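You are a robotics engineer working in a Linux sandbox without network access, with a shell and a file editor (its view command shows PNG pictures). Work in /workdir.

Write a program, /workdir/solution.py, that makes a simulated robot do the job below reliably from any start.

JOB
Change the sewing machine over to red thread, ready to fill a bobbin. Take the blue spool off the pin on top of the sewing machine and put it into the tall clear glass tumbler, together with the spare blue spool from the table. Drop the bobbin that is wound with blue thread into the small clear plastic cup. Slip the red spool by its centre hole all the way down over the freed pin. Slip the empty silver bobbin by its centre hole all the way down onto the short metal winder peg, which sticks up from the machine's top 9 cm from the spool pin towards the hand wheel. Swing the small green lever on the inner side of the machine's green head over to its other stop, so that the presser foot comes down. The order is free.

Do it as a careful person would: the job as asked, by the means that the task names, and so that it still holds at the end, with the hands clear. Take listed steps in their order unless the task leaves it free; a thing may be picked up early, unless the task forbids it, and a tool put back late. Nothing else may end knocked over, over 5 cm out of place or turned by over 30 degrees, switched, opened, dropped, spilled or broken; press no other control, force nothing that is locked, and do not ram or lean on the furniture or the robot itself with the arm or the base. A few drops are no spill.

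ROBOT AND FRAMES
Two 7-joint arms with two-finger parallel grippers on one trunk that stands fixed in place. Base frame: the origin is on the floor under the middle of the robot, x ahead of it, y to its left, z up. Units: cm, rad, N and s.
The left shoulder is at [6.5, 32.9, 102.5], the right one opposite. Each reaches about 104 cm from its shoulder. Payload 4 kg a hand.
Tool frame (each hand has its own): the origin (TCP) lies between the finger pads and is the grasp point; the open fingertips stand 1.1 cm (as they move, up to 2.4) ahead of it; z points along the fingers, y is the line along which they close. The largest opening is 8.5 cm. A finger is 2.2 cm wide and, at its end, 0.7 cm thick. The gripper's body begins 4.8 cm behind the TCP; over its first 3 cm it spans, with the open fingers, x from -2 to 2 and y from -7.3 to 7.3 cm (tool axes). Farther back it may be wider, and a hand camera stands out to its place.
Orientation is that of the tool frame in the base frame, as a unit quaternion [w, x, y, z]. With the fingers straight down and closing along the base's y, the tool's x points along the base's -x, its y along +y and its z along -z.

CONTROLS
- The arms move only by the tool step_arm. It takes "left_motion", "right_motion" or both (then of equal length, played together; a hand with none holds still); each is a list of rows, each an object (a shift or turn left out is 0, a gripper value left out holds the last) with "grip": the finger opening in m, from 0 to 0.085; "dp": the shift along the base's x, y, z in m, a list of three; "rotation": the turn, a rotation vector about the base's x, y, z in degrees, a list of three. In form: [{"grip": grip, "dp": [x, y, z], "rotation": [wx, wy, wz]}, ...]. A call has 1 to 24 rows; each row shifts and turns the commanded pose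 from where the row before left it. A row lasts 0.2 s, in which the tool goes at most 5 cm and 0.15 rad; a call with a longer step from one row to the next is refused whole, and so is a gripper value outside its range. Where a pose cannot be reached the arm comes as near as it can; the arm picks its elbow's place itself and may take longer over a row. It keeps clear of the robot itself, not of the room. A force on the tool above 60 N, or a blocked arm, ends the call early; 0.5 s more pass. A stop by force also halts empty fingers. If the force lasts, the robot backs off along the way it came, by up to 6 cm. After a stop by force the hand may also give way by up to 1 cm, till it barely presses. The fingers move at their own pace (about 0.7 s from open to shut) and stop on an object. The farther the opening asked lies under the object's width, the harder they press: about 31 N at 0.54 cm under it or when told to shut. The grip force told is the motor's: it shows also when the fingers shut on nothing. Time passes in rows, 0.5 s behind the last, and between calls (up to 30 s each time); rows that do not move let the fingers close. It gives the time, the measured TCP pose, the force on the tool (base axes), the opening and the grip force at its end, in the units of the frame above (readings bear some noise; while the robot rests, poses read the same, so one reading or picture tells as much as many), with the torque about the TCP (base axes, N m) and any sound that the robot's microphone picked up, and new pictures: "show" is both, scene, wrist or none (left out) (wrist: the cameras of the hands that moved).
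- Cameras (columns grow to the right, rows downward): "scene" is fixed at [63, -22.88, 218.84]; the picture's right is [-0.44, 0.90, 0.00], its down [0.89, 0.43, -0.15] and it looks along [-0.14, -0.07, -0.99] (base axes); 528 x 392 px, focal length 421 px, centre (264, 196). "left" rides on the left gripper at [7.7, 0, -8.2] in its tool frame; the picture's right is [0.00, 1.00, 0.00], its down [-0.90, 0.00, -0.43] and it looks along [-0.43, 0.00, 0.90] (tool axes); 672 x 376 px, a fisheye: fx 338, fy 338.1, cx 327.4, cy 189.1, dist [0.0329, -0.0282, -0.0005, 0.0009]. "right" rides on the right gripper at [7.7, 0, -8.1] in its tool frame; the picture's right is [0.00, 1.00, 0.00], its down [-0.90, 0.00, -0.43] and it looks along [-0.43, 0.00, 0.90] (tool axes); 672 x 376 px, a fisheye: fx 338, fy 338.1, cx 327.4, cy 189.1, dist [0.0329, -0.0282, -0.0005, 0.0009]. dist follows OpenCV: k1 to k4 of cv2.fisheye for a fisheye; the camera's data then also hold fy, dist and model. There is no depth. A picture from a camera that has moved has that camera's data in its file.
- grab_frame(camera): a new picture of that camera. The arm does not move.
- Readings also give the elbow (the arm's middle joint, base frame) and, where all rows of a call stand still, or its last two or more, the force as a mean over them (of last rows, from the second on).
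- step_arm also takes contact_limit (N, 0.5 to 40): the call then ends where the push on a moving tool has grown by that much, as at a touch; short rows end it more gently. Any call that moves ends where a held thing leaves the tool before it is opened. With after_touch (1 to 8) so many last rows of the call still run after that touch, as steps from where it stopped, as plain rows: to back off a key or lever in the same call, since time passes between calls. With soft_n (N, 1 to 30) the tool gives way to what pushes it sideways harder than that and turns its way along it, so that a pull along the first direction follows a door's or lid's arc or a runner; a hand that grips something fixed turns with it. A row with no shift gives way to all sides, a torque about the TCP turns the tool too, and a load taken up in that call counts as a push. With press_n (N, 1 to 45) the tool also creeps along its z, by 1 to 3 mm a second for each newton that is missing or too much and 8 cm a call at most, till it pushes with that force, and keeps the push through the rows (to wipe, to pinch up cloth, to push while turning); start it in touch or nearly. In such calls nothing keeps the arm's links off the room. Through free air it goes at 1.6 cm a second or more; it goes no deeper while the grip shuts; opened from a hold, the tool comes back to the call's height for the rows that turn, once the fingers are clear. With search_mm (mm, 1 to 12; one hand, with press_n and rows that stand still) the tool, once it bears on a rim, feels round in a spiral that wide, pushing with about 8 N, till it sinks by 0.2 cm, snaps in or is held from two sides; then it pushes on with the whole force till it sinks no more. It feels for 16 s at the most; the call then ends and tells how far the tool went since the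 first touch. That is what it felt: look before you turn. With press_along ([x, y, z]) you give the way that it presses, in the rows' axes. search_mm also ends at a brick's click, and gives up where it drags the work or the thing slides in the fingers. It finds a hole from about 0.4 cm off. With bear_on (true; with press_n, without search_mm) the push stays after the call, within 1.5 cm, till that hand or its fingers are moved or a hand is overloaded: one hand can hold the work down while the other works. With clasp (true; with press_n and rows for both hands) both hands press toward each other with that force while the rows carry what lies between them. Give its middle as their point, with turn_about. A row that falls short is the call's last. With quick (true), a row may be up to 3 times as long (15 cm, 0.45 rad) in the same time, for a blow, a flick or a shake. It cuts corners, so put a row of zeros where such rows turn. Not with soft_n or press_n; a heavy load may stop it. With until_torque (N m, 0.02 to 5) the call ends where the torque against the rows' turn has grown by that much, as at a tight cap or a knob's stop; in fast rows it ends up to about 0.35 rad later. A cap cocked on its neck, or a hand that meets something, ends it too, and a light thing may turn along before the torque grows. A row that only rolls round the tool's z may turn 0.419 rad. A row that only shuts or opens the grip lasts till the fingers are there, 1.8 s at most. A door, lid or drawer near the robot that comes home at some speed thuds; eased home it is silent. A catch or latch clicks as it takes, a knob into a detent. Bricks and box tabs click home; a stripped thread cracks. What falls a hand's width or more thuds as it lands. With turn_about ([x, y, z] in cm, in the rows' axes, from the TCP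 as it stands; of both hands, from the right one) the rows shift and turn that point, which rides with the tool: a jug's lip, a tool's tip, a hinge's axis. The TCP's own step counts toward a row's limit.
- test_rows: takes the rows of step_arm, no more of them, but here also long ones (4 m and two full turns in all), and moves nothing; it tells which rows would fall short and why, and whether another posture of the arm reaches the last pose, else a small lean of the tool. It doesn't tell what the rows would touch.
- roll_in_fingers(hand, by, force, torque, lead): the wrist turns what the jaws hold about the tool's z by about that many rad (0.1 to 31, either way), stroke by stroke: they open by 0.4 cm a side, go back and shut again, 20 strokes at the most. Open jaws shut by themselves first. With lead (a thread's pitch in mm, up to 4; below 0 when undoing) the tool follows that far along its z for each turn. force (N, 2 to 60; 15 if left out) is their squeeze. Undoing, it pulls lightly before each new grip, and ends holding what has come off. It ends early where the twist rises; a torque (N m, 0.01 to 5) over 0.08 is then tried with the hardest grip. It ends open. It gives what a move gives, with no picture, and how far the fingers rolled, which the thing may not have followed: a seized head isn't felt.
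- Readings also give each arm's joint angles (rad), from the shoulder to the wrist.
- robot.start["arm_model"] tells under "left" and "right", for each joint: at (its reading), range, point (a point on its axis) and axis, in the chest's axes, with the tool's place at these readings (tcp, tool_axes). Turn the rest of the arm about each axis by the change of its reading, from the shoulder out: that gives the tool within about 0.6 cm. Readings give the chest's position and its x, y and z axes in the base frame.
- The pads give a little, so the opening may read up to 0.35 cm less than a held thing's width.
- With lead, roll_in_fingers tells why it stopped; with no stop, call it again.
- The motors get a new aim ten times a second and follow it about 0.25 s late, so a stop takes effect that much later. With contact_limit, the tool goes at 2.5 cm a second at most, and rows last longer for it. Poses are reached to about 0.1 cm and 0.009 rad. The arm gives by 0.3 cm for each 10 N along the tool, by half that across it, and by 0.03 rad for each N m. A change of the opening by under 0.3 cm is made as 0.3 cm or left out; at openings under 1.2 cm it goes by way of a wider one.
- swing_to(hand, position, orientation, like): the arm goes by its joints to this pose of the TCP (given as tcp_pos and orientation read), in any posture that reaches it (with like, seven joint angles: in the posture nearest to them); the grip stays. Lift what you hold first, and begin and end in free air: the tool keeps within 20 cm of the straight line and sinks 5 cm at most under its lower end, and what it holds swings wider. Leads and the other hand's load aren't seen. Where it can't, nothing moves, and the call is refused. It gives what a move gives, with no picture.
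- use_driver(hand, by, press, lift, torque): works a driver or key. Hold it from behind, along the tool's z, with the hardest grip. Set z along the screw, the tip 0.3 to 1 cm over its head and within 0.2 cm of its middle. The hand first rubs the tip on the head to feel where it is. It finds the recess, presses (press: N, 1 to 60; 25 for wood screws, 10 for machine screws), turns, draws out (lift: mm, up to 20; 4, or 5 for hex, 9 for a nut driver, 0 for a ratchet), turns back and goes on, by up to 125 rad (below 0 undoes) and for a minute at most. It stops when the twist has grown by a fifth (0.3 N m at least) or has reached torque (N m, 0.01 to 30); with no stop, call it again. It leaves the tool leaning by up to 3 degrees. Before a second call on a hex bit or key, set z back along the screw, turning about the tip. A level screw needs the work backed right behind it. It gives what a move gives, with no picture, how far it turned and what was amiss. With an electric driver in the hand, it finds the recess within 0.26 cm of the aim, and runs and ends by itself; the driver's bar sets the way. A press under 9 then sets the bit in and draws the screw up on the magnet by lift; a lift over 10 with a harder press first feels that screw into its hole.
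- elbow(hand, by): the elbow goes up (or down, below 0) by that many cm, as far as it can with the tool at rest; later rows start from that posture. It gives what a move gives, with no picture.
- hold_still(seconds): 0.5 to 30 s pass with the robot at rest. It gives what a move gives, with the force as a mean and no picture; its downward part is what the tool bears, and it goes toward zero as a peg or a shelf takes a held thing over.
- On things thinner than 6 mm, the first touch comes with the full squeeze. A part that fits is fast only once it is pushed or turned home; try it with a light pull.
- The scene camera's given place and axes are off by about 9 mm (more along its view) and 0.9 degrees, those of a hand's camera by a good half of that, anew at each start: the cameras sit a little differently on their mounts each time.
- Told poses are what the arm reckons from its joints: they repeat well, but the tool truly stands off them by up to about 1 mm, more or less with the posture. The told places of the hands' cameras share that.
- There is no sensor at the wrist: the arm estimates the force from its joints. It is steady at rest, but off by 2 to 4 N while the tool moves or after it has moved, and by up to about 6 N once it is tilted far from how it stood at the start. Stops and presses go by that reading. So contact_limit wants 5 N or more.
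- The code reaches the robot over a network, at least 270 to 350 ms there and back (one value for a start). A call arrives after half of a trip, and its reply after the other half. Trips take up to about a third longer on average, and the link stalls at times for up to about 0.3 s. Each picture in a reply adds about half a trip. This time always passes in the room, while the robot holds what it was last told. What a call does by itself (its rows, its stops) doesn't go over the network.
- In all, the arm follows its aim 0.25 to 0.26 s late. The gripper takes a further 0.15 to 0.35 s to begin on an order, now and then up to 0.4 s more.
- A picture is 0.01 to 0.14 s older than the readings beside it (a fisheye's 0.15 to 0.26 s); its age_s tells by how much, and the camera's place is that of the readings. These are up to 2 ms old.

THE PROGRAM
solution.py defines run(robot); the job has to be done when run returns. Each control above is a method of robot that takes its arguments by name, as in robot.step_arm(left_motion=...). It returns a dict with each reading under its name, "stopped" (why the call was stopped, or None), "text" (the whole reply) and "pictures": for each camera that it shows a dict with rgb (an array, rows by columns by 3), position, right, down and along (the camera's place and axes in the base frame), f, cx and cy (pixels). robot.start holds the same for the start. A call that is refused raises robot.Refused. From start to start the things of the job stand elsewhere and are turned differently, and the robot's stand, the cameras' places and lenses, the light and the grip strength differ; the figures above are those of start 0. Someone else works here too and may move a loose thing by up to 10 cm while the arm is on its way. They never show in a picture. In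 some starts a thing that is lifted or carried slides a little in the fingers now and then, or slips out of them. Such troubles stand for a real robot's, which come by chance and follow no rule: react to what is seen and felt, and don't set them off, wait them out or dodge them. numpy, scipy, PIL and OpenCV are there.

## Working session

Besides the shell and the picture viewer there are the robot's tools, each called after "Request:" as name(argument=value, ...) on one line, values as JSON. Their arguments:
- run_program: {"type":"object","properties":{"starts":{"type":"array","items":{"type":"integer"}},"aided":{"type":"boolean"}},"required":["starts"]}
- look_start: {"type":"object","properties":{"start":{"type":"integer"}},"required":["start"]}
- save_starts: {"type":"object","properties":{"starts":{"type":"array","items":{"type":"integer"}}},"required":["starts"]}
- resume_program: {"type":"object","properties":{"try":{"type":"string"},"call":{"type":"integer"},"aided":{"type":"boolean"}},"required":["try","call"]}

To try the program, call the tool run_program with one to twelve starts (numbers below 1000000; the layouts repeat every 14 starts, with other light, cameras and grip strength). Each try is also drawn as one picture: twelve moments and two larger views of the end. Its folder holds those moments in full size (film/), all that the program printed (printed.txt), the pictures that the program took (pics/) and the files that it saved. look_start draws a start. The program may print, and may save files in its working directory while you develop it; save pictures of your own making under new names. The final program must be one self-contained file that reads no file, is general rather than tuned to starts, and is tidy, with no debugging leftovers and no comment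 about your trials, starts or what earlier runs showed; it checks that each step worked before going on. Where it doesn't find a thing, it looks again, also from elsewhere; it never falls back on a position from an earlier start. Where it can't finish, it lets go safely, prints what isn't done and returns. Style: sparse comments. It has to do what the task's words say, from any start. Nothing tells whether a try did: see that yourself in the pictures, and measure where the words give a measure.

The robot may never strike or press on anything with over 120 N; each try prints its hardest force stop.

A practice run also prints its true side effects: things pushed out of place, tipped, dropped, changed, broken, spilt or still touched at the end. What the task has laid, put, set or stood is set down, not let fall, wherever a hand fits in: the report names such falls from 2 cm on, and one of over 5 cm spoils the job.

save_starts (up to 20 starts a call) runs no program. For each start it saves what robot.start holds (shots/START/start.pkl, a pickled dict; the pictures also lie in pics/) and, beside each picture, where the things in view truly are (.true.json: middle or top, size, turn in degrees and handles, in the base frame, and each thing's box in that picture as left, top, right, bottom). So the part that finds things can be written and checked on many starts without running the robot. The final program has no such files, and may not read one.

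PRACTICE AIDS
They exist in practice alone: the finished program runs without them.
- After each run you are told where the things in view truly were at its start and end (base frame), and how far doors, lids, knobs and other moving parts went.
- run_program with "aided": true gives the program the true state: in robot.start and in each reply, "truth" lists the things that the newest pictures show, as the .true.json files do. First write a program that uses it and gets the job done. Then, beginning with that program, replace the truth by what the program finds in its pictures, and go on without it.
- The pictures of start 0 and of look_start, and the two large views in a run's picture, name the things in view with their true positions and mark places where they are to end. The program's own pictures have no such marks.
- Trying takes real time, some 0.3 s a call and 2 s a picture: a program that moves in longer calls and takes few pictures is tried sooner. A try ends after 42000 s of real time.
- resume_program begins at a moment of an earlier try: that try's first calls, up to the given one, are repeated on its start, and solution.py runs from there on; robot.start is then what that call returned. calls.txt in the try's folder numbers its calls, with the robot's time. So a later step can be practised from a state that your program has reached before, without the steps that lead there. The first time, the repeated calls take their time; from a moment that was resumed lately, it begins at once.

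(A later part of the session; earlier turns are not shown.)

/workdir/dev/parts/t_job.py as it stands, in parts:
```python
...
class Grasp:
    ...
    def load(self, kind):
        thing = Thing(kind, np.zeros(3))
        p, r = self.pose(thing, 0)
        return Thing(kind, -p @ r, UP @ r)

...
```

```bash
cd /workdir/runs; for s in 1 2 5; do echo "=========== $s"; grep -v "in tool\|^  File\|^    [a-z~^]\|^          *~" 013_start$s/printed.txt | grep -v "tap [12][0-9]\|tap 3[0-9]" | cut -c1-190; done
```

```text
=========== 1
['used', 'tumbler', 'spare', 'wound', 'cup', 'red', 'empty']
survey done 23.2
  able [inf, np.float64(1.8)]
TROUBLE Traceback (most recent call last):
<run_path>.Trouble: no clear way to reach it

  able [inf, np.float64(1.1)]
TROUBLE Traceback (most recent call last):
<run_path>.Trouble: no clear way to reach it

  able [inf, inf]
  able [inf, inf]
  able [inf, np.float64(1.4)]
TROUBLE Traceback (most recent call last):
<run_path>.Trouble: no clear way to reach it

  able [inf, np.float64(2.2)]
pick red spool right az 30.0 q [ 0.06  0.56  0.54  1.84 -1.12  1.3   2.35] real 3.6
  view red spool off [0. 0. 0.] tilt 0 yaw -88.0 op 4.32 F [-0.2  0.7 -0.6] t 38.2
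  hover red spool off [0. 0. 0.] tilt 0 yaw -88.0 op 4.32 F [-0.8 -0.5 -0.7] t 40.1
  gripped red spool off [-0.03 -0.06 -0.09] tilt 0 yaw -90.0 op 2.94 F [-1.9 -0.3 -1.2] t 45.2
  lifted red spool off [ 0.01 -0.09 -0.07] tilt 0 yaw -90.0 op 2.94 F [-1.8 -0.6 -0.9] t 47.2
slip az -30.0 [ 0.1   0.7   0.98  0.85 -1.18  1.29  0.88]
  above red spool off [-0.14 -0.03 -0.06] tilt 0 yaw -150.0 op 2.94 F [-2.6  1.3 -1.8] t 53.0
  beside red spool off [ 0.07  0.07 -0.01] tilt 0 yaw -150.0 op 2.94 F [-1.5  1.2 -0.5] t 55.7
  over red spool off [ 0.03  0.05 -0.01] tilt 0 yaw -150.0 op 2.94 F [-1.   0.2 -0.6] t 58.2
   tap 0 [0.23 0.  ] [0.25 0.1  0.5 ] [-2.   1.1  7.9] 61.5
   tap 1 [0. 0.] [ 0.11 -0.    0.52] [-0.8  0.5  2.6] 64.9
   tap 2 [-0.02  0.  ] [-0.03  0.02  0.51] [-0.4  0.   3.3] 67.9
   tap 3 [ 0.   -0.06] [ 0.03 -0.06  0.49] [-1.   0.   3.2] 70.9
   tap 4 [0.02 0.08] [0.02 0.05 0.51] [-0.5  0.4  1.5] 74.0
   tap 5 [-0.08 -0.06] [-0.05 -0.06  0.49] [-1.   1.3  1.6] 77.0
   tap 6 [-0.12  0.06] [-0.13  0.08  0.49] [-2.   0.2  2.7] 80.0
   tap 7 [0.02 0.16] [0.04 0.15 0.49] [-1.1  1.7  2. ] 83.0
   tap 8 [-0.16 -0.06] [-0.18 -0.03  0.49] [-1.3  1.2  2.3] 86.2
   tap 9 [ 0.04 -0.18] [ 0.08 -0.17  0.49] [-0.3  0.9  1.6] 89.5
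TROUBLE Traceback (most recent call last):
<run_path>.Trouble: no hole

lever right [-75.  55.] [ 1.12  1.09  1.65  1.4  -0.88  0.78 -0.27]
   [-0.05  0.05 -0.03] [-2.3  1.7  0.5] None [] [48.1]
   [-0.09  0.05  0.05] [-1.5  0.6  1.2] None [] [38.1]
   [-0.1   0.05  0.  ] [-1.1  0.9  1.1] None [] [28.6]
   [-0.06  0.06  0.07] [0.2 2.1 0.7] None [] [19.3]
   [-0.08  0.07  0.01] [-1.2  2.1  0.5] None [] [8.7]
   [-0.09  0.06  0.09] [-1.9  2.5  1.4] None [] [-0.0]
done 214.9
=========== 2
['used', 'tumbler', 'spare', 'wound', 'cup', 'red', 'empty']
survey done 19.0
  able [inf, np.float64(1.7)]
pick empty bobbin right az 240.0 q [ 0.71  0.45  0.02  1.96  0.74  1.23 -2.44] real 5.1
  view empty bobbin off [0.   0.   0.02] tilt 0 yaw -166.0 op 3.28 F [-0.9  2.8 -1.6] t 25.5
  hover empty bobbin off [0.   0.   0.02] tilt 0 yaw -166.0 op 3.28 F [-1.1  2.2 -1.1] t 27.4
  gripped empty bobbin off [ 0.    0.04 -0.03] tilt 0 yaw -166.0 op 2.07 F [ 0.1  0.9 -0.8] t 31.5
  lifted empty bobbin off [ 0.1   0.03 -0.04] tilt 0 yaw -166.0 op 2.07 F [-1.4  0.9 -1.2] t 33.6
slip az 240.0 [-0.05  0.45  0.38  1.24  0.54  1.05 -1.13]
  above empty bobbin off [ 0.03 -0.04  0.02] tilt 0 yaw -166.0 op 2.07 F [ 0.6  0.5 -2.7] t 38.8
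  beside empty bobbin off [ 0.04 -0.04  0.08] tilt 0 yaw -166.0 op 2.07 F [-0.7  2.8 -1.1] t 41.3
  over empty bobbin off [ 0.07 -0.05  0.07] tilt 0 yaw -166.0 op 2.07 F [-0.5  1.4 -1.5] t 43.6
   tap 0 [0.16 0.  ] [ 0.24 -0.04 -0.13] [-2.2  2.8  3.1] 46.8
   tap 1 [0. 0.] [ 0.02  0.03 -0.12] [-1.2  1.8  3.8] 49.8
   tap 2 [-0.02 -0.02] [ 0.01 -0.07 -0.15] [-1.9  1.   3.7] 52.8
   tap 3 [-0.02  0.  ] [-0.01 -0.01 -0.35] [-0.5  1.9  2.7] 55.9
  in empty bobbin off [0.04 0.01 0.07] tilt 0 yaw -166.0 op 2.07 F [-0.5  1.9  2.7] t 55.9
   press [ 0.   -0.05  0.06] [-1.3  2.1  6.1]
   press [-0.02 -0.03 -0.02] [-1.   2.7  7.1]
   press [-0.02 -0.02 -0.02] [-1.2  2.9  9.9]
   press [-0.03 -0.02 -0.02] [-2.   3.4 13.5]
   press [-0.03 -0.02 -0.02] [-3.5  3.3 15.9]
  down empty bobbin off [ 0.05 -0.06  0.04] tilt 0 yaw -166.0 op 2.07 F [-1.2  2.8 -0.8] t 66.0
  released empty bobbin off [ 0.05 -0.06  0.04] tilt 0 yaw -166.0 op 2.69 F [-0.7  1.4  0.4] t 67.8
  after empty bobbin off [ 0.05 -0.06  0.04] tilt 0 yaw -166.0 op 2.69 F [ 0.2  1.8 -2.1] t 70.7
  able [inf, np.float64(1.1)]
pick blue spool right az 270.0 q [ 0.23  0.7  -0.    1.1   0.13  1.26 -1.05] real 5.2
  view blue spool off [0. 0. 0.] tilt 0 yaw -90.0 op 4.29 F [-0.6 -1.2 -0.8] t 77.7
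  hover blue spool off [0. 0. 0.] tilt 0 yaw -90.0 op 4.29 F [-1.1  1.7  0. ] t 79.4
  gripped blue spool off [-0.06  0.07 -0.07] tilt 0 yaw -90.0 op 2.96 F [-1.1 -0.2 -1.5] t 83.8
  lifted blue spool off [-0.11  0.11 -0.08] tilt 0 yaw -90.0 op 2.96 F [-1.4  0.6  1.7] t 86.6
tumbler az 255.0 [ 0.1   0.49  0.01  1.47 -0.    1.19 -1.14]
  tumbler tumbler off [0. 0. 0.] tilt 0 yaw -110.0 op 2.96 F [-1.3  1.2 -0.8] t 89.2
  down blue spool off [-0.01 -0.03  0.01] tilt 8 yaw -106.0 op 2.96 F [-0.4  2.6  1.5] t 94.1
  released blue spool off [-0.11  0.17 -0.59] tilt 0 yaw -108.0 op 3.31 F [-0.5  2.4  1.4] t 96.4
  after blue spool off [0. 0. 0.] tilt 0 yaw -108.0 op 3.31 F [-1.   1.2 -1.9] t 98.9
  after tumbler off [0. 0. 0.] tilt 0 yaw -110.0 op 3.31 F [-1.   1.2 -1.9] t 98.9
  in tumbler [-0.7  1.2  3.7]
pick blue spool right az 255.0 q [ 0.02  0.38  0.25  1.16  0.53  1.11 -0.97] real 4.0
  view blue spool off [0. 0. 0.] tilt 0 yaw 135.0 op 4.33 F [-2.1  1.6 -1.3] t 104.5
  hover blue spool off [0. 0. 0.] tilt 0 yaw 135.0 op 4.33 F [-0.9  2.  -0.7] t 106.2
  gripped blue spool off [-0.03  0.11 -0.13] tilt 0 yaw 135.0 op 2.96 F [-1.   0.5 -0.7] t 110.6
  lifted blue spool off [ 0.05 -0.03  0.05] tilt 0 yaw 135.0 op 2.96 F [-0.6  0.7 -1.2] t 112.9
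  above blue spool off [ 0.    0.03 -0.07] tilt 0 yaw 75.0 op 2.96 F [-1.6  2.3 -2.5] t 117.6
  released blue spool off [ 0.03 -0.01 -0.13] tilt 0 yaw 74.0 op 4.13 F [-0.7  3.1 -1.1] t 122.3
  able [inf, np.float64(2.1)]
pick blue spool right az 150.0 q [-0.16  0.33  0.37  1.76 -0.08  1.13 -2.33] real 3.5
  view blue spool off [0. 0. 0.] tilt 0 yaw 74.0 op 4.13 F [-0.6  0.9 -0.3] t 128.3
  hover blue spool off [0. 0. 0.] tilt 0 yaw 74.0 op 4.13 F [-4.   2.7 -1.2] t 129.9
  gripped blue spool off [-0.05  0.03 -0.15] tilt 2 yaw 74.0 op 2.73 F [-3.   3.  -0.4] t 134.0
  lifted blue spool off [ 0.   -0.02 -0.01] tilt 2 yaw 74.0 op 2.73 F [-0.6  3.1 -1.7] t 136.7
tumbler az 255.0 [ 0.05  0.48 -0.11  1.48  0.12  1.15 -1.24]
  tumbler tumbler off [0. 0. 0.] tilt 0 yaw -110.0 op 2.73 F [ 0.7  1.1 -1.5] t 141.3
  down blue spool off [ 0.06 -0.07  0.03] tilt 2 yaw 179.0 op 2.73 F [-2.4 -0.2 -1.7] t 146.3
  released blue spool off [ 0.06 -0.07 -0.47] tilt 0 yaw -180.0 op 3.28 F [-2.3 -0.3 -1.5] t 148.2
  after blue spool off [0. 0. 0.] tilt 0 yaw -180.0 op 3.28 F [-2.   0.5 -0.5] t 150.7
  after tumbler off [0.1 0.  0. ] tilt 0 yaw -110.0 op 3.28 F [-2.   0.5 -0.5] t 150.7
  in tumbler [ 0.9 -1.5  3.7]
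  able [inf, inf]
  able [inf, np.float64(1.2)]
pick blue bobbin right az 270.0 q [ 0.28  0.72 -0.04  1.18  0.38  1.12 -1.25] real 3.1
  view blue bobbin off [0.   0.   0.02] tilt 0 yaw -138.0 op 3.28 F [-1.9 -1.1 -1.4] t 156.0
  hover blue bobbin off [4.9  2.7  0.02] tilt 0 yaw -139.0 op 3.28 F [-1.1  0.4  0.7] t 157.8
pick blue bobbin right az 255.0 q [ 0.35  0.98  0.02  0.64  0.33  1.46 -1.41] real 1.9
  view blue bobbin off [0. 0. 0.] tilt 0 yaw -139.0 op 3.28 F [-1.3  0.  -1.3] t 162.2
  hover blue bobbin off [0. 0. 0.] tilt 0 yaw -139.0 op 3.28 F [-0.9 -1.  -1.2] t 164.2
  gripped blue bobbin off [-0.02  0.16 -0.14] tilt 0 yaw -138.0 op 2.03 F [-1.3  0.7  1.6] t 168.2
  lifted blue bobbin off [-0.    0.04  0.  ] tilt 0 yaw -138.0 op 2.03 F [-0.4  1.7 -2.1] t 170.9
  cup cup off [0. 0. 0.] tilt 0 yaw 58.0 op 2.03 F [-0.2  0.9  0.6] t 173.1
  released blue bobbin off [ 0.3 -1.1 -4.1] tilt 180 yaw 53.0 op 2.54 F [-3.   0.9 -1.3] t 177.0
  after blue bobbin off [0. 0. 0.] tilt 180 yaw 53.0 op 2.54 F [ 0.9  2.2 -1.5] t 179.6
  after cup off [0. 0. 0.] tilt 0 yaw 58.0 op 2.54 F [ 0.9  2.2 -1.5] t 179.6
  able [inf, np.float64(1.0)]
pick red spool right az 195.0 q [ 0.57  0.67  0.39  1.56  0.33  1.5  -2.4 ] real 4.5
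  view red spool off [0. 0. 0.] tilt 0 yaw -164.0 op 4.33 F [ 1.4  2.6 -1.8] t 185.6
  hover red spool off [0. 0. 0.] tilt 0 yaw -164.0 op 4.33 F [ 1.9  2.7 -1.7] t 187.5
  gripped red spool off [ 0.05 -0.05 -0.16] tilt 0 yaw -164.0 op 3.0 F [1.4 2.6 0. ] t 192.6
  lifted red spool off [ 0.    0.   -0.05] tilt 0 yaw -164.0 op 3.0 F [-1.7  2.2 -2.5] t 194.6
slip az 240.0 [-0.01  0.63  0.41  0.8   0.43  1.33 -1.04]
  above red spool off [-0.06  0.    0.04] tilt 0 yaw -119.0 op 3.0 F [-1.9  0.  -1.7] t 199.3
  beside red spool off [-0.08 -0.14  0.02] tilt 0 yaw -119.0 op 3.0 F [-2.6  0.8 -2.3] t 201.2
  over red spool off [ 0.01  0.08 -0.01] tilt 0 yaw -119.0 op 3.0 F [-1.4  0.6 -0.2] t 203.7
   tap 0 [0.23 0.  ] [ 0.45 -0.18 -0.07] [-0.9  0.3  1.5] 206.9
   tap 1 [0. 0.] [ 0.06 -0.1  -0.06] [-0.4  1.1  0.9] 210.1
   tap 2 [0.   0.02] [ 0.06 -0.06 -0.06] [0.9 0.8 1.6] 213.2
   tap 3 [-0.02  0.02] [ 0.05  0.   -0.04] [ 0.6 -0.6  2.7] 216.2
   tap 4 [-0.06  0.02] [-0.04  0.   -0.06] [-0.4 -1.4  2.2] 219.2
   tap 5 [0.  0.1] [ 0.02  0.15 -0.04] [0.3 0.1 0.9] 222.3
   tap 6 [-0.08 -0.06] [-0.09 -0.05 -0.15] [ 2.   2.4 -2.5] 225.5
   tap 7 [-0.08  0.08] [-0.07  0.06 -0.05] [-0.6  2.3 -2.1] 228.5
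   tap 8 [0.14 0.06] [ 0.14  0.01 -0.06] [-0.1  1.9 -1.6] 231.7
   tap 9 [-0.06 -0.16] [-0.08 -0.17 -0.05] [ 0.2  1.9 -1.7] 234.9
TROUBLE Traceback (most recent call last):
<run_path>.Trouble: no hole

lever right [-90.  55.] [ 0.58  0.33  0.46  1.84  1.09  0.69 -1.74]
   [-0.04 -0.02 -0.02] [-1.   0.6 -0.6] None [] [49.4]
   [ 0.01  0.02 -0.02] [-0.1  1.1 -0.8] None [] [39.7]
   [ 0.02  0.03 -0.12] [0.2 0.  0.5] None [] [28.1]
   [0.05 0.01 0.01] [-0.4  0.1  1.6] None [] [18.9]
   [ 0.04  0.   -0.01] [-0.4  0.1  1.9] None [] [8.3]
   [-0.03  0.    0.12] [-1.4  2.2  3.1] None [] [-0.0]
done 359.1
=========== 5
['used', 'tumbler', 'spare', 'wound', 'cup', 'red', 'empty']
survey done 21.3
  able [inf, np.float64(1.7)]
pick empty bobbin right az 240.0 q [ 1.15  0.9   0.99  1.45  0.07  1.18 -1.69] real 6.3
  view empty bobbin off [0.   0.   0.02] tilt 0 yaw 72.0 op 3.32 F [1.  1.4 1.4] t 29.0
  hover empty bobbin off [0.   0.   0.02] tilt 0 yaw 72.0 op 3.32 F [0.8 0.9 0.6] t 31.6
  gripped empty bobbin off [ 0.01 -0.15 -0.  ] tilt 0 yaw 71.0 op 2.09 F [ 0.  -0.1  1.6] t 35.4
  lifted empty bobbin off [-0.    0.01 -0.04] tilt 0 yaw 71.0 op 2.09 F [ 0.5  0.9 -0.8] t 37.6
slip az 240.0 [ 0.31  0.68  0.95  1.02  0.08  1.16 -0.95]
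  above empty bobbin off [-0.08  0.06 -0.03] tilt 0 yaw 71.0 op 2.09 F [-0.3 -0.1  0.7] t 42.3
  beside empty bobbin off [-0.09  0.02 -0.01] tilt 0 yaw 71.0 op 2.09 F [ 0.2 -0.6 -0.6] t 44.8
  over empty bobbin off [-0.05 -0.   -0.02] tilt 0 yaw 71.0 op 2.09 F [1.4 1.5 0.7] t 47.0
   tap 0 [0.16 0.  ] [ 0.2   0.08 -0.06] [1.  0.9 5. ] 50.0
   tap 1 [0. 0.] [ 0.01  0.1  -0.07] [-0.6  1.8  7.2] 53.0
   tap 2 [0. 0.] [-0.01  0.03 -0.05] [ 0.6 -0.4  4.9] 56.0
   tap 3 [ 0.   -0.02] [-0.04  0.01 -0.05] [ 1.3 -0.4  3.7] 59.0
   tap 4 [ 0.02 -0.02] [ 0.08 -0.04 -0.07] [1.7 0.2 4.8] 62.0
   tap 5 [ 0.02 -0.02] [ 0.03 -0.01 -0.07] [ 0.6 -0.4  4.8] 65.0
   tap 6 [-0.02 -0.04] [-0.05 -0.07 -0.09] [ 0.4 -0.2  5.4] 68.0
   tap 7 [ 0.   -0.04] [-0.05 -0.06 -0.09] [ 0.  -0.4  2.9] 71.0
   tap 8 [ 0.   -0.04] [-0.04 -0.03 -0.09] [0.1 0.2 3.9] 74.0
   tap 9 [ 0.02 -0.04] [ 0.05 -0.05 -0.05] [0.3 0.4 4.6] 77.0
TROUBLE Traceback (most recent call last):
<run_path>.Trouble: no hole

  able [inf, np.float64(2.3)]
pick blue spool right az 285.0 q [ 0.41  0.92  0.52  0.73 -0.32  1.44 -0.61] real 5.7
  view blue spool off [0. 0. 0.] tilt 0 yaw -156.0 op 4.29 F [ 0.5 -1.9 -1.4] t 177.8
  hover blue spool off [0. 0. 0.] tilt 0 yaw -156.0 op 4.29 F [0.4 0.3 0.7] t 179.5
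  gripped blue spool off [-0.07 -0.05 -0.02] tilt 0 yaw -156.0 op 2.79 F [ 0.2 -1.1  1.3] t 184.1
  lifted blue spool off [-0.12 -0.03  0.02] tilt 0 yaw -156.0 op 2.79 F [ 1.   0.1 -0.1] t 186.7
tumbler az 300.0 [ 0.44  1.02  0.53  0.48 -0.45  1.69 -0.46]
  tumbler tumbler off [0. 0. 0.] tilt 0 yaw 48.0 op 2.79 F [-1.1 -0.1  0.1] t 192.3
  down blue spool off [0.05 0.01 0.01] tilt 8 yaw -141.0 op 2.79 F [-0.2 -0.5  0.3] t 197.2
  released blue spool off [-0.15  0.11 -0.49] tilt 0 yaw -139.0 op 3.28 F [-0.3 -0.4  0.6] t 199.0
  after blue spool off [0. 0. 0.] tilt 0 yaw -139.0 op 3.28 F [-1.6 -0.9 -0.9] t 201.5
  after tumbler off [0. 0. 0.] tilt 0 yaw 48.0 op 3.28 F [-1.6 -0.9 -0.9] t 201.5
  in tumbler [-1.4  0.4  3.7]
pick blue spool right az 255.0 q [ 0.43  0.67  1.06  0.89 -0.09  1.23 -0.72] real 5.5
  view blue spool off [0. 0. 0.] tilt 0 yaw 135.0 op 4.29 F [-0.1 -0.6  0.9] t 208.7
  hover blue spool off [0. 0. 0.] tilt 0 yaw 135.0 op 4.29 F [ 0.4  0.7 -0.9] t 210.4
  gripped blue spool off [-0.05 -0.   -0.14] tilt 0 yaw 132.0 op 2.93 F [ 4.5 -1.2 -0.2] t 215.2
  lifted blue spool off [-0.01  0.06  0.03] tilt 0 yaw 132.0 op 2.93 F [ 1.7 -1.8 -0.9] t 217.2
  above blue spool off [ 0.09  0.01 -0.07] tilt 0 yaw 72.0 op 2.93 F [-2.4  1.9  1.2] t 222.0
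  released blue spool off [ 0.1   0.03 -0.12] tilt 0 yaw 70.0 op 4.11 F [-2.   0.3 -0.3] t 226.8
  able [inf, np.float64(2.9)]
pick blue spool right az 165.0 q [ 0.71  0.65  1.42  1.77 -0.6   1.33 -1.78] real 3.3
  view blue spool off [0. 0. 0.] tilt 0 yaw 70.0 op 4.4 F [ 0.1 -0.4  0.2] t 232.9
  hover blue spool off [0. 0. 0.] tilt 0 yaw 70.0 op 4.4 F [-0.7 -0.2 -0.2] t 234.5
  gripped blue spool off [ 0.08 -0.02 -0.11] tilt 1 yaw 71.0 op 3.04 F [-1.2 -1.  -0.2] t 238.9
  lifted blue spool off [ 0.01 -0.01 -0.06] tilt 1 yaw 71.0 op 3.04 F [ 0.5  0.1 -0.6] t 241.5
tumbler az 300.0 [ 0.5   0.99  0.68  0.59 -0.53  1.59 -0.4 ]
  tumbler tumbler off [0. 0. 0.] tilt 0 yaw 48.0 op 3.04 F [ 0.  -0.7 -0.9] t 246.8
  touch [-0.02 -0.07  4.66] stopped in row 11 (right hand): the force on the tool changed by as much as was asked; the commanded pose now lies on the row's line, as far along as the tool got
  down blue spool off [-0.18 -0.23  0.04] tilt 3 yaw -154.0 op 3.04 F [ 0.8 -1.5 -0.5] t 250.3
  released blue spool off [ 0.4 -0.1 -0.3] tilt 13 yaw -153.0 op 3.37 F [ 0.8 -1.4 -0.4] t 252.3
  after blue spool off [0. 0. 0.] tilt 13 yaw -153.0 op 3.37 F [ 0.4 -0.7 -1.4] t 254.1
  after tumbler off [-0.1  0.   0. ] tilt 0 yaw 48.0 op 3.37 F [ 0.4 -0.7 -1.4] t 254.1
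  in tumbler [ 1.7 -0.8  8.4]
  able [inf, inf]
  able [inf, np.float64(1.7)]
TROUBLE Traceback (most recent call last):
<run_path>.Trouble: no clear way to reach it

  able [inf, np.float64(1.2)]
pick red spool right az 210.0 q [ 0.93  1.11  1.28  1.24 -0.26  1.53 -1.67] real 5.2
  view red spool off [0. 0. 0.] tilt 0 yaw -9.0 op 4.36 F [-0.7  0.1 -1.1] t 263.1
  hover red spool off [0. 0. 0.] tilt 0 yaw -9.0 op 4.36 F [-1.4  0.8 -0.4] t 265.1
  gripped red spool off [ 0.12  0.08 -0.14] tilt 0 yaw -8.0 op 3.08 F [-1.8  0.5  0.1] t 270.0
  lifted red spool off [-0.04 -0.04  0.  ] tilt 0 yaw -8.0 op 3.08 F [-0.8 -0.8 -0.2] t 272.1
slip az 255.0 [ 0.28  0.75  1.03  0.77 -0.17  1.23 -0.67]
  above red spool off [-0.11 -0.08 -0.05] tilt 0 yaw 36.0 op 3.08 F [ 1.5  0.7 -1.4] t 277.3
  beside red spool off [-0.1  -0.01  0.08] tilt 0 yaw 36.0 op 3.08 F [ 2.6 -1.4 -0.3] t 279.9
  over red spool off [ 0.06 -0.07 -0.13] tilt 0 yaw 36.0 op 3.08 F [ 2.  -0.6 -1. ] t 282.4
   tap 0 [0.23 0.  ] [ 0.33 -0.1  -0.1 ] [ 2.2 -0.9  2.9] 285.6
   tap 1 [0. 0.] [ 0.03 -0.08 -0.39] [ 1.7 -0.3 -0.6] 288.8
  in red spool off [-0.02  0.09  0.09] tilt 0 yaw 36.0 op 3.08 F [ 1.7 -0.3 -0.6] t 288.8
  down red spool off [-0.01  0.01 -0.01] tilt 0 yaw 36.0 op 3.08 F [0.4 1.6 1.2] t 292.1
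  released red spool off [-0.01  0.01 -0.41] tilt 0 yaw 37.0 op 3.76 F [ 1.6 -0.4  0.4] t 294.0
  after red spool off [0. 0. 0.] tilt 0 yaw 37.0 op 3.76 F [ 2.5 -0.3 -0.3] t 297.0
lever right [-90.  55.] [ 1.03  0.77  1.26  1.56  0.01  0.6  -0.94]
   [ 0.12 -0.02  0.14] [ 2.9 -0.9 -0.6] None [] [49.6]
   [ 0.05 -0.07  0.14] [4.4 0.2 0.1] None [] [41.6]
   [ 0.1  -0.07  0.23] [ 2.7 -1.6  1.4] None [] [32.0]
   [ 0.08 -0.06  0.15] [ 4.2 -0.7  1.1] None [] [20.2]
   [ 0.1  -0.02  0.24] [ 3.8 -0.5  1.2] None [] [10.7]
   [ 0.08 -0.03  0.25] [ 2.8 -0.1  1.6] None [] [-0.0]
done 315.9
```

```bash
cd /workdir/dev; cat tum.py; cat > a3.py <<'E'
import pickle,cv2,numpy as np,sys
ims=[]
for s in (0,1,2,5):
    L=pickle.load(open(f'../runs/013_start{s}/log.pkl','rb'))['log']
    print([e['tag'] for e in L][:8],{k:v for k,v in L[0]['pic'].items() if k!='rgb'})
    m=[e for e in L if e['tag']=='machine'];v=[e for e in L if e['tag']=='survey']
    for e in [m[1],v[0],v[2]]: ims.append(e['pic']['rgb'][...,::-1])
cv2.imwrite('z.png',np.vstack([np.hstack(ims[k:k+3]) for k in range(0,len(ims),3)]))
E
python3 a3.py; grep "tap" ../runs/013_start5/printed.txt | sed -n 10,40p
```

```text
import numpy as np,itertools
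w=3.3;a=2.36
P=[]
for b in np.arange(0,3.8,.15):
    for x in(-1.1,1.1):P.append((x,w/2+.72,a-b))
    if b>.6:
        for x in(-.75,.75):P.append((x,w/2+1.42,a-b))
for b,o in zip(np.linspace(3.9,4.7,9),np.linspace(1.42,3,9)):
    for x in(-1.35,1.35):P.append((x,w/2+o,a-b))
for b in np.arange(4.7,8,.2):
    for x in(-1.35,1.35):
        for y in np.arange(2.2,4.7+(b-4.7)*.45,.3):P.append((x,y,a-b))
P=np.array(P)
def clear(t,g,hx,dep,s,drop):
    # spool axis through pad point (hx, a-0.5); that point lies dep below the spool's top
    t,g=np.radians([t,g]);l=g-t
    ax=np.array([np.sin(l),np.cos(l)]);foot=np.array([s,81.5+drop+1.5*abs(np.sin(l))])
    H=foot+ax*(5-dep)
    X=np.array([np.cos(t),np.sin(t)]);Z=np.array([np.sin(t),-np.cos(t)])
    q=H+(P[:,:1]-hx)*X+(P[:,2:]-(a-.5))*Z
    r=np.hypot(q[:,0],P[:,1]);z=q[:,1]
    rin=3.17+.46*(np.minimum(z,89.2)-81.5)/7.7
    d=np.where(z<89.2,rin-r,np.where(r<rin,np.hypot(rin-r,z-89.2),np.hypot(np.maximum(r-4,0),z-89.2)))
    return d.min()
if __name__=='__main__':
 for s in(-1.55,1.6):
  for t in(-10,0,8,15,22,28,34):
   out=[]
   for drop in(0.3,0.8,1.4):
    best=max((clear(t,t+l,hx,.45,s,drop),l,hx) for l in ([0,5,10] if s<0 else [0]) for hx in(-.7,-.35,0,.35,.7))
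    out.append('drop %.1f: %.2f lean %d hx %.2f'%(drop,*best))
   print(s,t,' | '.join(out))
['machine', 'machine', 'machine', 'machine', 'survey', 'survey', 'survey', 'view'] {'position': array([ 44.63, -43.35, 136.5 ]), 'right': array([-0.8678, -0.497 , -0.0018]), 'down': array([-0.4869,  0.851 , -0.1968]), 'along': array([ 0.0994, -0.17  , -0.9805]), 'f': 338.0, 'cx': 327.4, 'cy': 189.1, 'fy': 338.1, 'dist': array([ 0.0329, -0.0282, -0.0005,  0.0009]), 'model': 'fisheye', 'age_s': 0.187}
['machine', 'machine', 'machine', 'machine', 'survey', 'survey', 'survey', 'trouble'] {'position': array([ 69.21, -45.93, 136.48]), 'right': array([ 2.619e-01, -9.651e-01,  1.000e-04]), 'down': array([-0.9461, -0.2568, -0.1974]), 'along': array([ 0.1905,  0.0517, -0.9803]), 'f': 338.0, 'cx': 327.4, 'cy': 189.1, 'fy': 338.1, 'dist': array([ 0.0329, -0.0282, -0.0005,  0.0009]), 'model': 'fisheye', 'age_s': 0.22}
['machine', 'machine', 'machine', 'machine', 'survey', 'survey', 'survey', 'view'] {'position': array([ 59.37, -57.22, 136.41]), 'right': array([-8.644e-01, -5.029e-01,  3.000e-04]), 'down': array([-0.4925,  0.8465, -0.2017]), 'along': array([ 0.1011, -0.1746, -0.9795]), 'f': 338.0, 'cx': 327.4, 'cy': 189.1, 'fy': 338.1, 'dist': array([ 0.0329, -0.0282, -0.0005,  0.0009]), 'model': 'fisheye', 'age_s': 0.196}
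['machine', 'machine', 'machine', 'machine', 'survey', 'survey', 'survey', 'view'] {'position': array([ 62.01, -60.05, 136.61]), 'right': array([ 2.602e-01, -9.655e-01,  9.000e-04]), 'down': array([-0.9466, -0.2554, -0.1966]), 'along': array([ 0.1901,  0.0504, -0.9805]), 'f': 338.0, 'cx': 327.4, 'cy': 189.1, 'fy': 338.1, 'dist': array([ 0.0329, -0.0282, -0.0005,  0.0009]), 'model': 'fisheye', 'age_s': 0.232}
   tap 9 [ 0.02 -0.04] [ 0.05 -0.05 -0.05] [0.3 0.4 4.6] 77.0
   tap 10 [0.04 0.04] [ 0.07  0.08 -0.05] [ 0.4 -0.2  3.6] 80.0
   tap 11 [0.04 0.02] [ 0.01  0.01 -0.06] [0.4 1.  2.8] 83.2
   tap 12 [ 0.   -0.06] [ 0.01 -0.09 -0.07] [ 0.3 -1.6  2.4] 86.2
   tap 13 [-0.06  0.04] [-0.05  0.08 -0.05] [ 0.3 -0.4  2.1] 89.2
   tap 14 [0.06 0.04] [ 0.06  0.   -0.14] [-0.8 -0.7  1.1] 92.2
   tap 15 [-0.08  0.02] [-0.1   0.02 -0.07] [0.6 0.1 4. ] 95.2
   tap 16 [0.04 0.04] [ 0.04  0.04 -0.14] [ 1.   0.1 -0.1] 98.2
   tap 17 [ 0.   -0.04] [ 0.04  0.02 -0.06] [0.1 0.3 1.5] 101.2
   tap 18 [ 0.   -0.04] [ 0.   -0.02 -0.04] [0.6 1.5 1.3] 104.2
   tap 19 [-0.08 -0.02] [-0.07 -0.04 -0.05] [ 0.9 -0.3  2.2] 107.2
   tap 20 [-0.04  0.06] [ 0.    0.07 -0.02] [0.7 0.1 0.4] 110.2
   tap 21 [-0.06  0.04] [-0.11  0.03 -0.03] [0.9 0.5 0.3] 113.2
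   tap 22 [-0.06  0.04] [-0.08  0.02 -0.01] [-0.4  0.2  0.6] 116.2
   tap 23 [ 0.02 -0.06] [ 0.04 -0.05 -0.  ] [1.2 0.3 1.2] 119.2
   tap 24 [0.1  0.02] [0.08 0.03 0.05] [1.3 0.  1.9] 122.2
   tap 25 [ 0.   -0.08] [ 0.02 -0.09  0.06] [0.9 0.  0.6] 125.2
   tap 26 [-0.1  -0.04] [-0.12 -0.07  0.07] [-1.   0.6  0.6] 128.2
   tap 27 [-0.06  0.06] [-0.1   0.07  0.11] [ 1.1 -0.9  0.7] 131.1
   tap 28 [-0.02 -0.1 ] [-0.04 -0.09  0.11] [1.  0.6 0. ] 134.2
   tap 29 [0.12 0.  ] [0.14 0.01 0.13] [ 0.5  0.7 -0.1] 137.2
   tap 30 [-0.04  0.06] [-0.05  0.03  0.14] [1.  0.2 1.3] 140.2
   tap 31 [ 0.08 -0.1 ] [ 0.09 -0.06  0.16] [ 0.8 -0.5  0.5] 143.2
   tap 32 [-0.04  0.12] [-0.05  0.11  0.19] [ 1.2 -0.3  0.4] 146.4
   tap 33 [-0.12 -0.02] [-0.14 -0.01  0.25] [ 0.8 -0.2 -0.5] 149.4
   tap 34 [ 0.06 -0.12] [ 0.11 -0.11  0.18] [ 0.8 -0.2  0.5] 152.6
   tap 35 [ 0.   -0.06] [ 0.02 -0.04  0.28] [ 2.1 -0.3  0.3] 155.6
   tap 36 [ 0.   -0.14] [-0.06 -0.13  0.24] [ 0.2  0.4 -0.2] 158.6
   tap 37 [ 0.04 -0.14] [ 0.05 -0.15  0.32] [0.4 0.5 2. ] 161.6
   tap 38 [0.06 0.12] [0.09 0.1  0.29] [ 1.8 -0.6  0.3] 164.8
   tap 39 [0.02 0.14] [0.   0.14 0.3 ] [0.5 0.4 0.9] 167.8
```

View /workdir/dev/z.png

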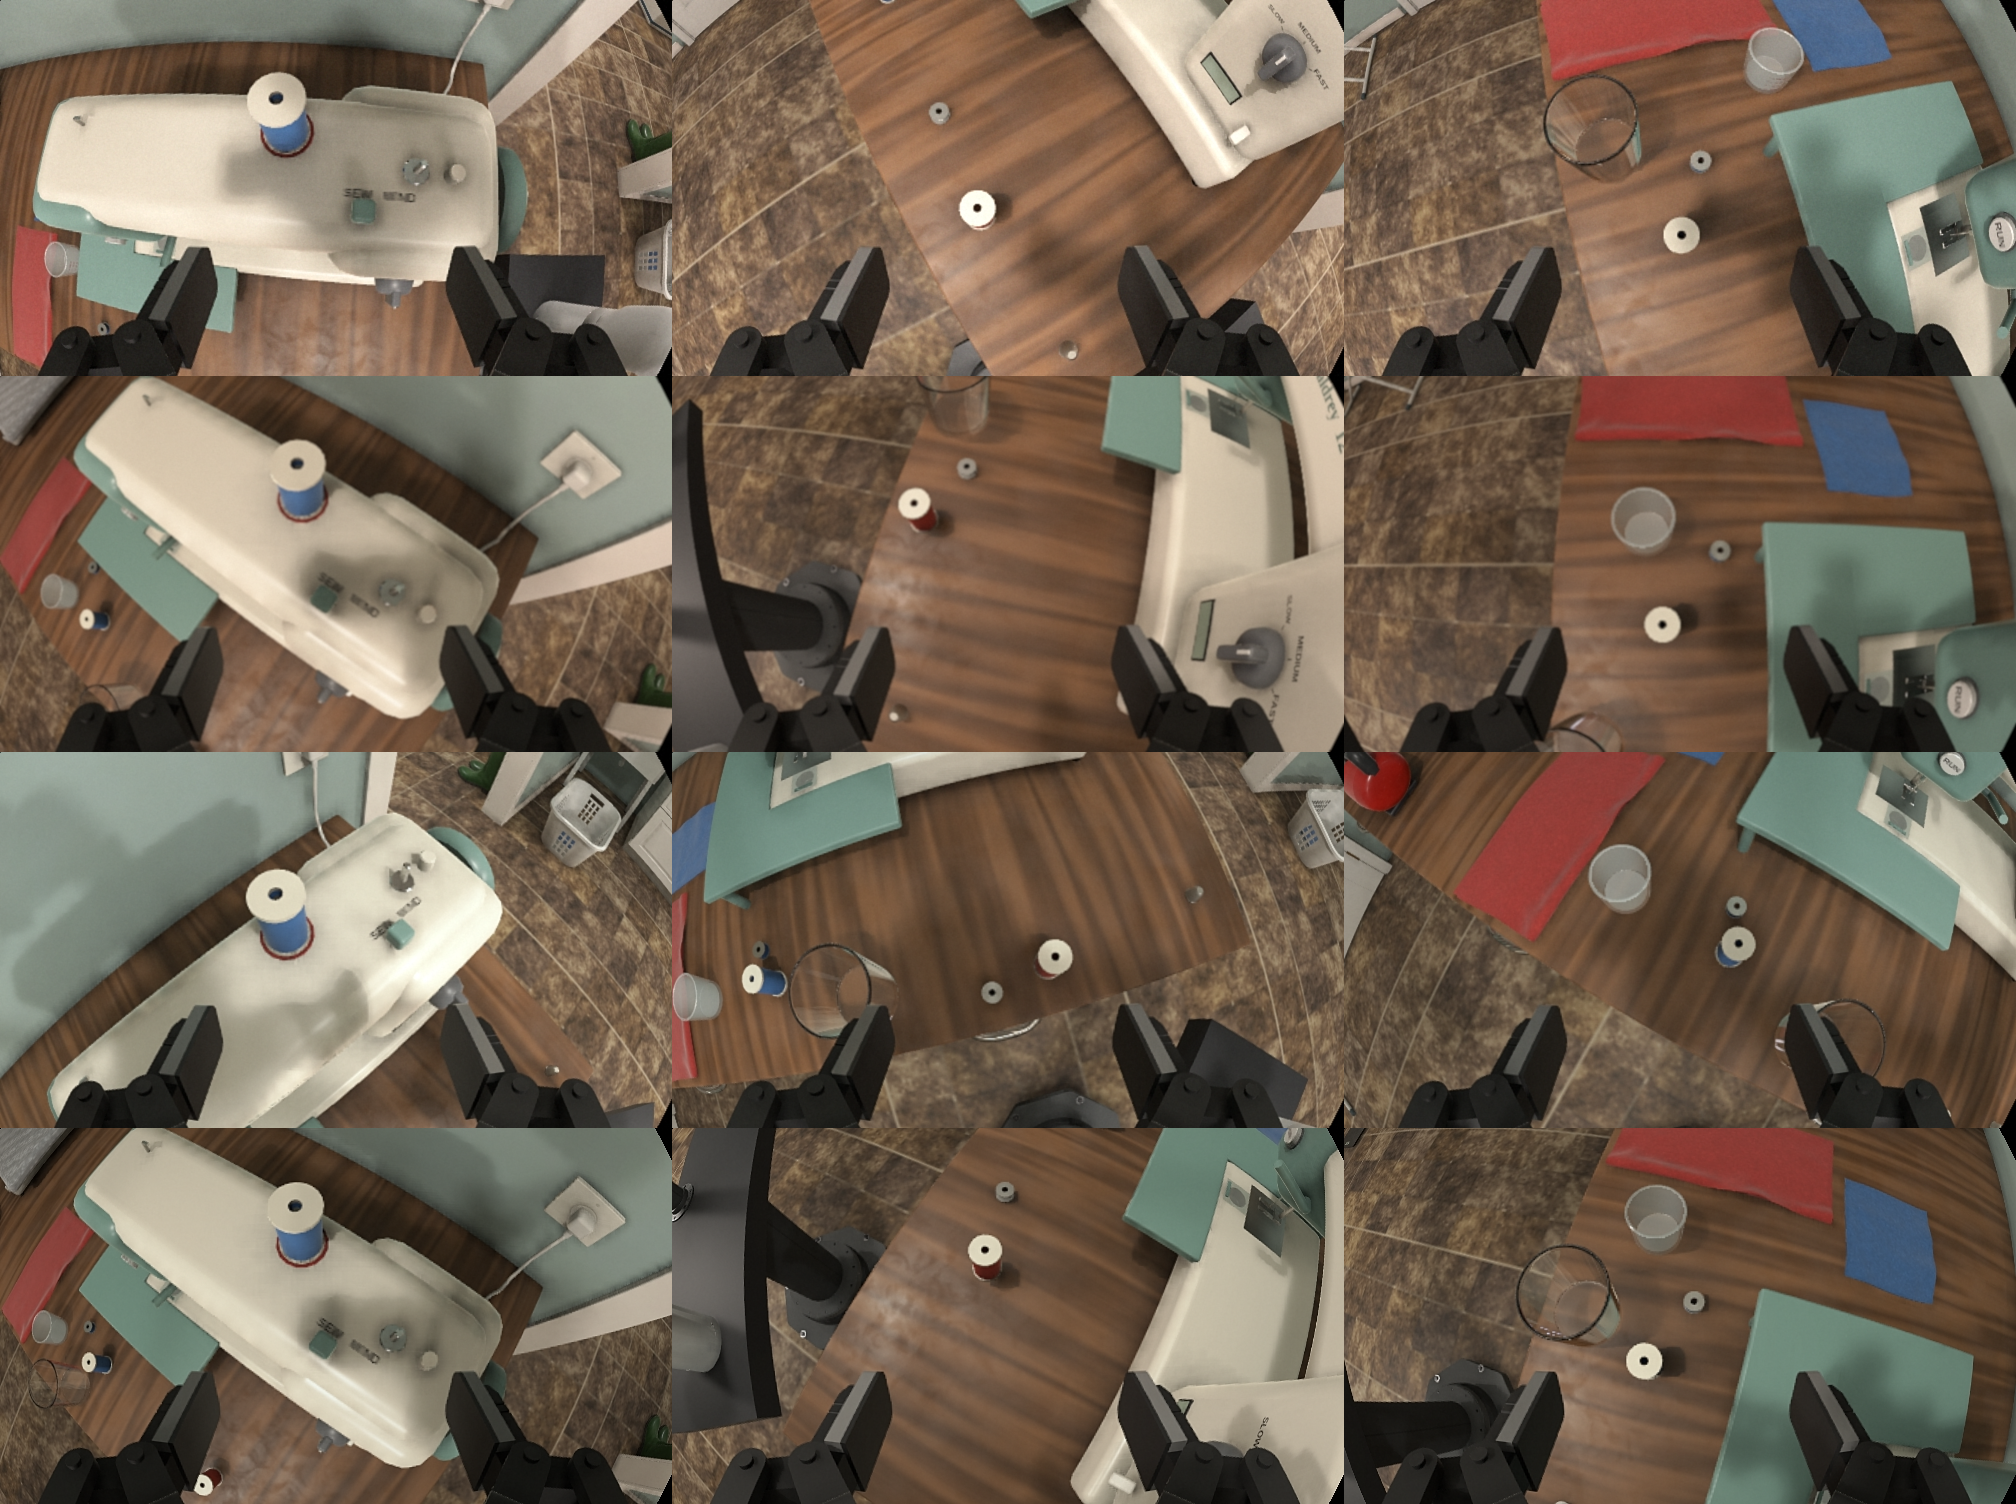

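```bash
cd /workdir; cp solution.py dev/proto13.py; cat > solution.py <<'E'
import numpy as np
from scipy.spatial.transform import Rotation as R
np.set_printoptions(precision=3, suppress=True, linewidth=160)
def run(robot):
    def pose(r):
        w,x,y,z=r['left_orientation']; return np.array(r['left_tcp_pos']),R.from_quat([x,y,z,w])
    last=robot.start
    for name,a,b in [('dp 14/7',[{'dp':[0,0,0.00014]}],[{'dp':[0,0,-0.00007]}]*2),('dp 184',[{'dp':[0,0,0.0046]}]*2,[{'dp':[0,0,-0.00184]}]*5),('dp exact',[{'dp':[0,0,0.0045]}]*2,[{'dp':[0,0,-0.0018]}]*5),
                     ('rot .14/.07',[{'rotation':[0,0,0.14]}],[{'rotation':[0,0,-0.07]}]*2),('rot 1.014',[{'rotation':[0,0,1.014]}],[{'rotation':[0,0,-0.507]}]*2)]:
        p0,r0=pose(last); n=24//len(a+b)
        for k in range(6): last=robot.step_arm(left_motion=(a+b)*n)
        p,r=pose(last); print(name,6*n,p-p0,np.degrees((r*r0.inv()).as_rotvec()))
E
```

```text
(no output)
```

Request:
run_program(starts=[3], aided=true)

```text
start 3: the program ran to its end; ended at 162 s after 30 calls; force stops 0; side effects: none; picture: runs/014_start3/film.png
truly, at the start (base frame, cm): thread spool middle [27.0, -87.0, 111.5], turned 90.0 degrees; tumbler middle [39.8, -59.8, 84.6], turned -176.0 degrees; thread spool middle [56.9, -56.0, 82.5], turned -73.0 degrees; bobbin middle [63.3, -66.1, 80.6], turned 96.0 degrees; dosing cup middle [65.4, -59.0, 82.6], turned 169.0 degrees; thread spool middle [19.8, -51.7, 82.5], turned 80.0 degrees; spool pin top [27.0, -87.0, 109.1], turned 180.0 degrees; bobbin middle [36.2, -52.8, 80.6], turned -55.0 degrees; bobbin winder top [18.5, -85.0, 109.4], turned 180.0 degrees; presser foot lever middle [39.7, -79.1, 97.7], turned to 50.0 degrees (shut 0.0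, open 50.0); sewing machine speed dial middle [17.5, -76.9, 99.0], turned to 55.0 degrees (shut 0.0, open 110.0); sewing machine hand wheel middle [9.6, -85.0, 102.5], turned to -0.0 degrees (shut 0.0, open 360.0); bobbin winder slider middle [21.8, -82.1, 109.8], slid to 0.0 (shut 0.0, open 2.0); bobbin winder spindle middle [18.5, -85.0, 109.7], turned to 0.0 degrees (shut 0.0, open 360.0); sewing machine power switch middle [14.5, -76.9, 90.5], turned to -0.0 degrees (shut 0.0, open 50.0); thimble middle [5.0, -55.0, 81.0], turned 90.0 degrees
truly, at the end (base frame, cm): thread spool middle [27.0, -87.0, 111.5], turned 90.0 degrees; tumbler middle [39.8, -59.8, 84.6], turned -176.0 degrees; thread spool middle [56.9, -56.0, 82.5], turned -73.0 degrees; bobbin middle [63.3, -66.1, 80.6], turned 96.0 degrees; dosing cup middle [65.4, -59.0, 82.6], turned 169.0 degrees; thread spool middle [19.8, -51.7, 82.5], turned 80.0 degrees; spool pin top [27.0, -87.0, 109.1], turned 180.0 degrees; bobbin middle [36.2, -52.8, 80.6], turned -55.0 degrees; bobbin winder top [18.5, -85.0, 109.4], turned 180.0 degrees; presser foot lever middle [39.7, -79.1, 97.7], turned to 50.0 degrees (shut 0.0, open 50.0); sewing machine speed dial middle [17.5, -76.9, 99.0], turned to 55.0 degrees (shut 0.0, open 110.0); sewing machine hand wheel middle [9.6, -85.0, 102.5], turned to -0.0 degrees (shut 0.0, open 360.0); bobbin winder slider middle [21.8, -82.1, 109.8], slid to 0.0 (shut 0.0, open 2.0); bobbin winder spindle middle [18.5, -85.0, 109.7], turned to 0.0 degrees (shut 0.0, open 360.0); sewing machine power switch middle [14.5, -76.9, 90.5], turned to -0.0 degrees (shut 0.0, open 50.0); thimble middle [5.0, -55.0, 81.0], turned 90.0 degrees
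truly, parts that move: presser foot lever turns from 0 (shut) to 50 (open) degrees: 50 at the start, 50 to 50 on the way, 50 at the end; sewing machine speed dial turns from 0 (shut) to 110 (open) degrees: 55 at the start, 55 to 55 on the way, 55 at the end; sewing machine hand wheel turns from 0 (shut) to 360 (open) degrees: -0 at the start, -0 to -0 on the way, -0 at the end; bobbin winder slider slides from 0 (shut) to 20 (open) mm: 0 at the start, 0 to 0 on the way, 0 at the end; bobbin winder spindle turns from 0 (shut) to 360 (open) degrees: 0 at the start, 0 to 0 on the way, 0 at the end; sewing machine power switch turns from 0 (shut) to 50 (open) degrees: -0 at the start, -0 to -0 on the way, -0 at the end
dp 14/7 48 [ 0.01 -0.06 -0.41] [0. 0. 0.]
dp 184 18 [-0.08  0.02  0.34] [0. 0. 0.]
dp exact 18 [ 0.   -0.01 -0.05] [0. 0. 0.]
rot .14/.07 48 [0.   0.   0.02] [0. 0. 0.]
rot 1.014 48 [0.06 0.08 0.03] [-0.115  0.    -0.344]
```

Request:
save_starts(starts=[20,21,22,23,24,25,26,27,28,29,30,31,32,33,34,35,36,37,38,39])

```text
shots/20: start.pkl, pics/000_scene.true.json, pics/000_right.true.json, pics/000_left.true.json
shots/21: start.pkl, pics/000_scene.true.json, pics/000_right.true.json, pics/000_left.true.json
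shots/22: start.pkl, pics/000_scene.true.json, pics/000_right.true.json, pics/000_left.true.json
shots/23: start.pkl, pics/000_scene.true.json, pics/000_right.true.json, pics/000_left.true.json
shots/24: start.pkl, pics/000_scene.true.json, pics/000_right.true.json, pics/000_left.true.json
shots/25: start.pkl, pics/000_scene.true.json, pics/000_right.true.json, pics/000_left.true.json
shots/26: start.pkl, pics/000_scene.true.json, pics/000_right.true.json, pics/000_left.true.json
shots/27: start.pkl, pics/000_scene.true.json, pics/000_right.true.json, pics/000_left.true.json
shots/28: start.pkl, pics/000_scene.true.json, pics/000_right.true.json, pics/000_left.true.json
shots/29: start.pkl, pics/000_scene.true.json, pics/000_right.true.json, pics/000_left.true.json
shots/30: start.pkl, pics/000_scene.true.json, pics/000_right.true.json, pics/000_left.true.json
shots/31: start.pkl, pics/000_scene.true.json, pics/000_right.true.json, pics/000_left.true.json
shots/32: start.pkl, pics/000_scene.true.json, pics/000_right.true.json, pics/000_left.true.json
shots/33: start.pkl, pics/000_scene.true.json, pics/000_right.true.json, pics/000_left.true.json
shots/34: start.pkl, pics/000_scene.true.json, pics/000_right.true.json, pics/000_left.true.json
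shots/35: start.pkl, pics/000_scene.true.json, pics/000_right.true.json, pics/000_left.true.json
shots/36: start.pkl, pics/000_scene.true.json, pics/000_right.true.json, pics/000_left.true.json
shots/37: start.pkl, pics/000_scene.true.json, pics/000_right.true.json, pics/000_left.true.json
shots/38: start.pkl, pics/000_scene.true.json, pics/000_right.true.json, pics/000_left.true.json
shots/39: start.pkl, pics/000_scene.true.json, pics/000_right.true.json, pics/000_left.true.json
```

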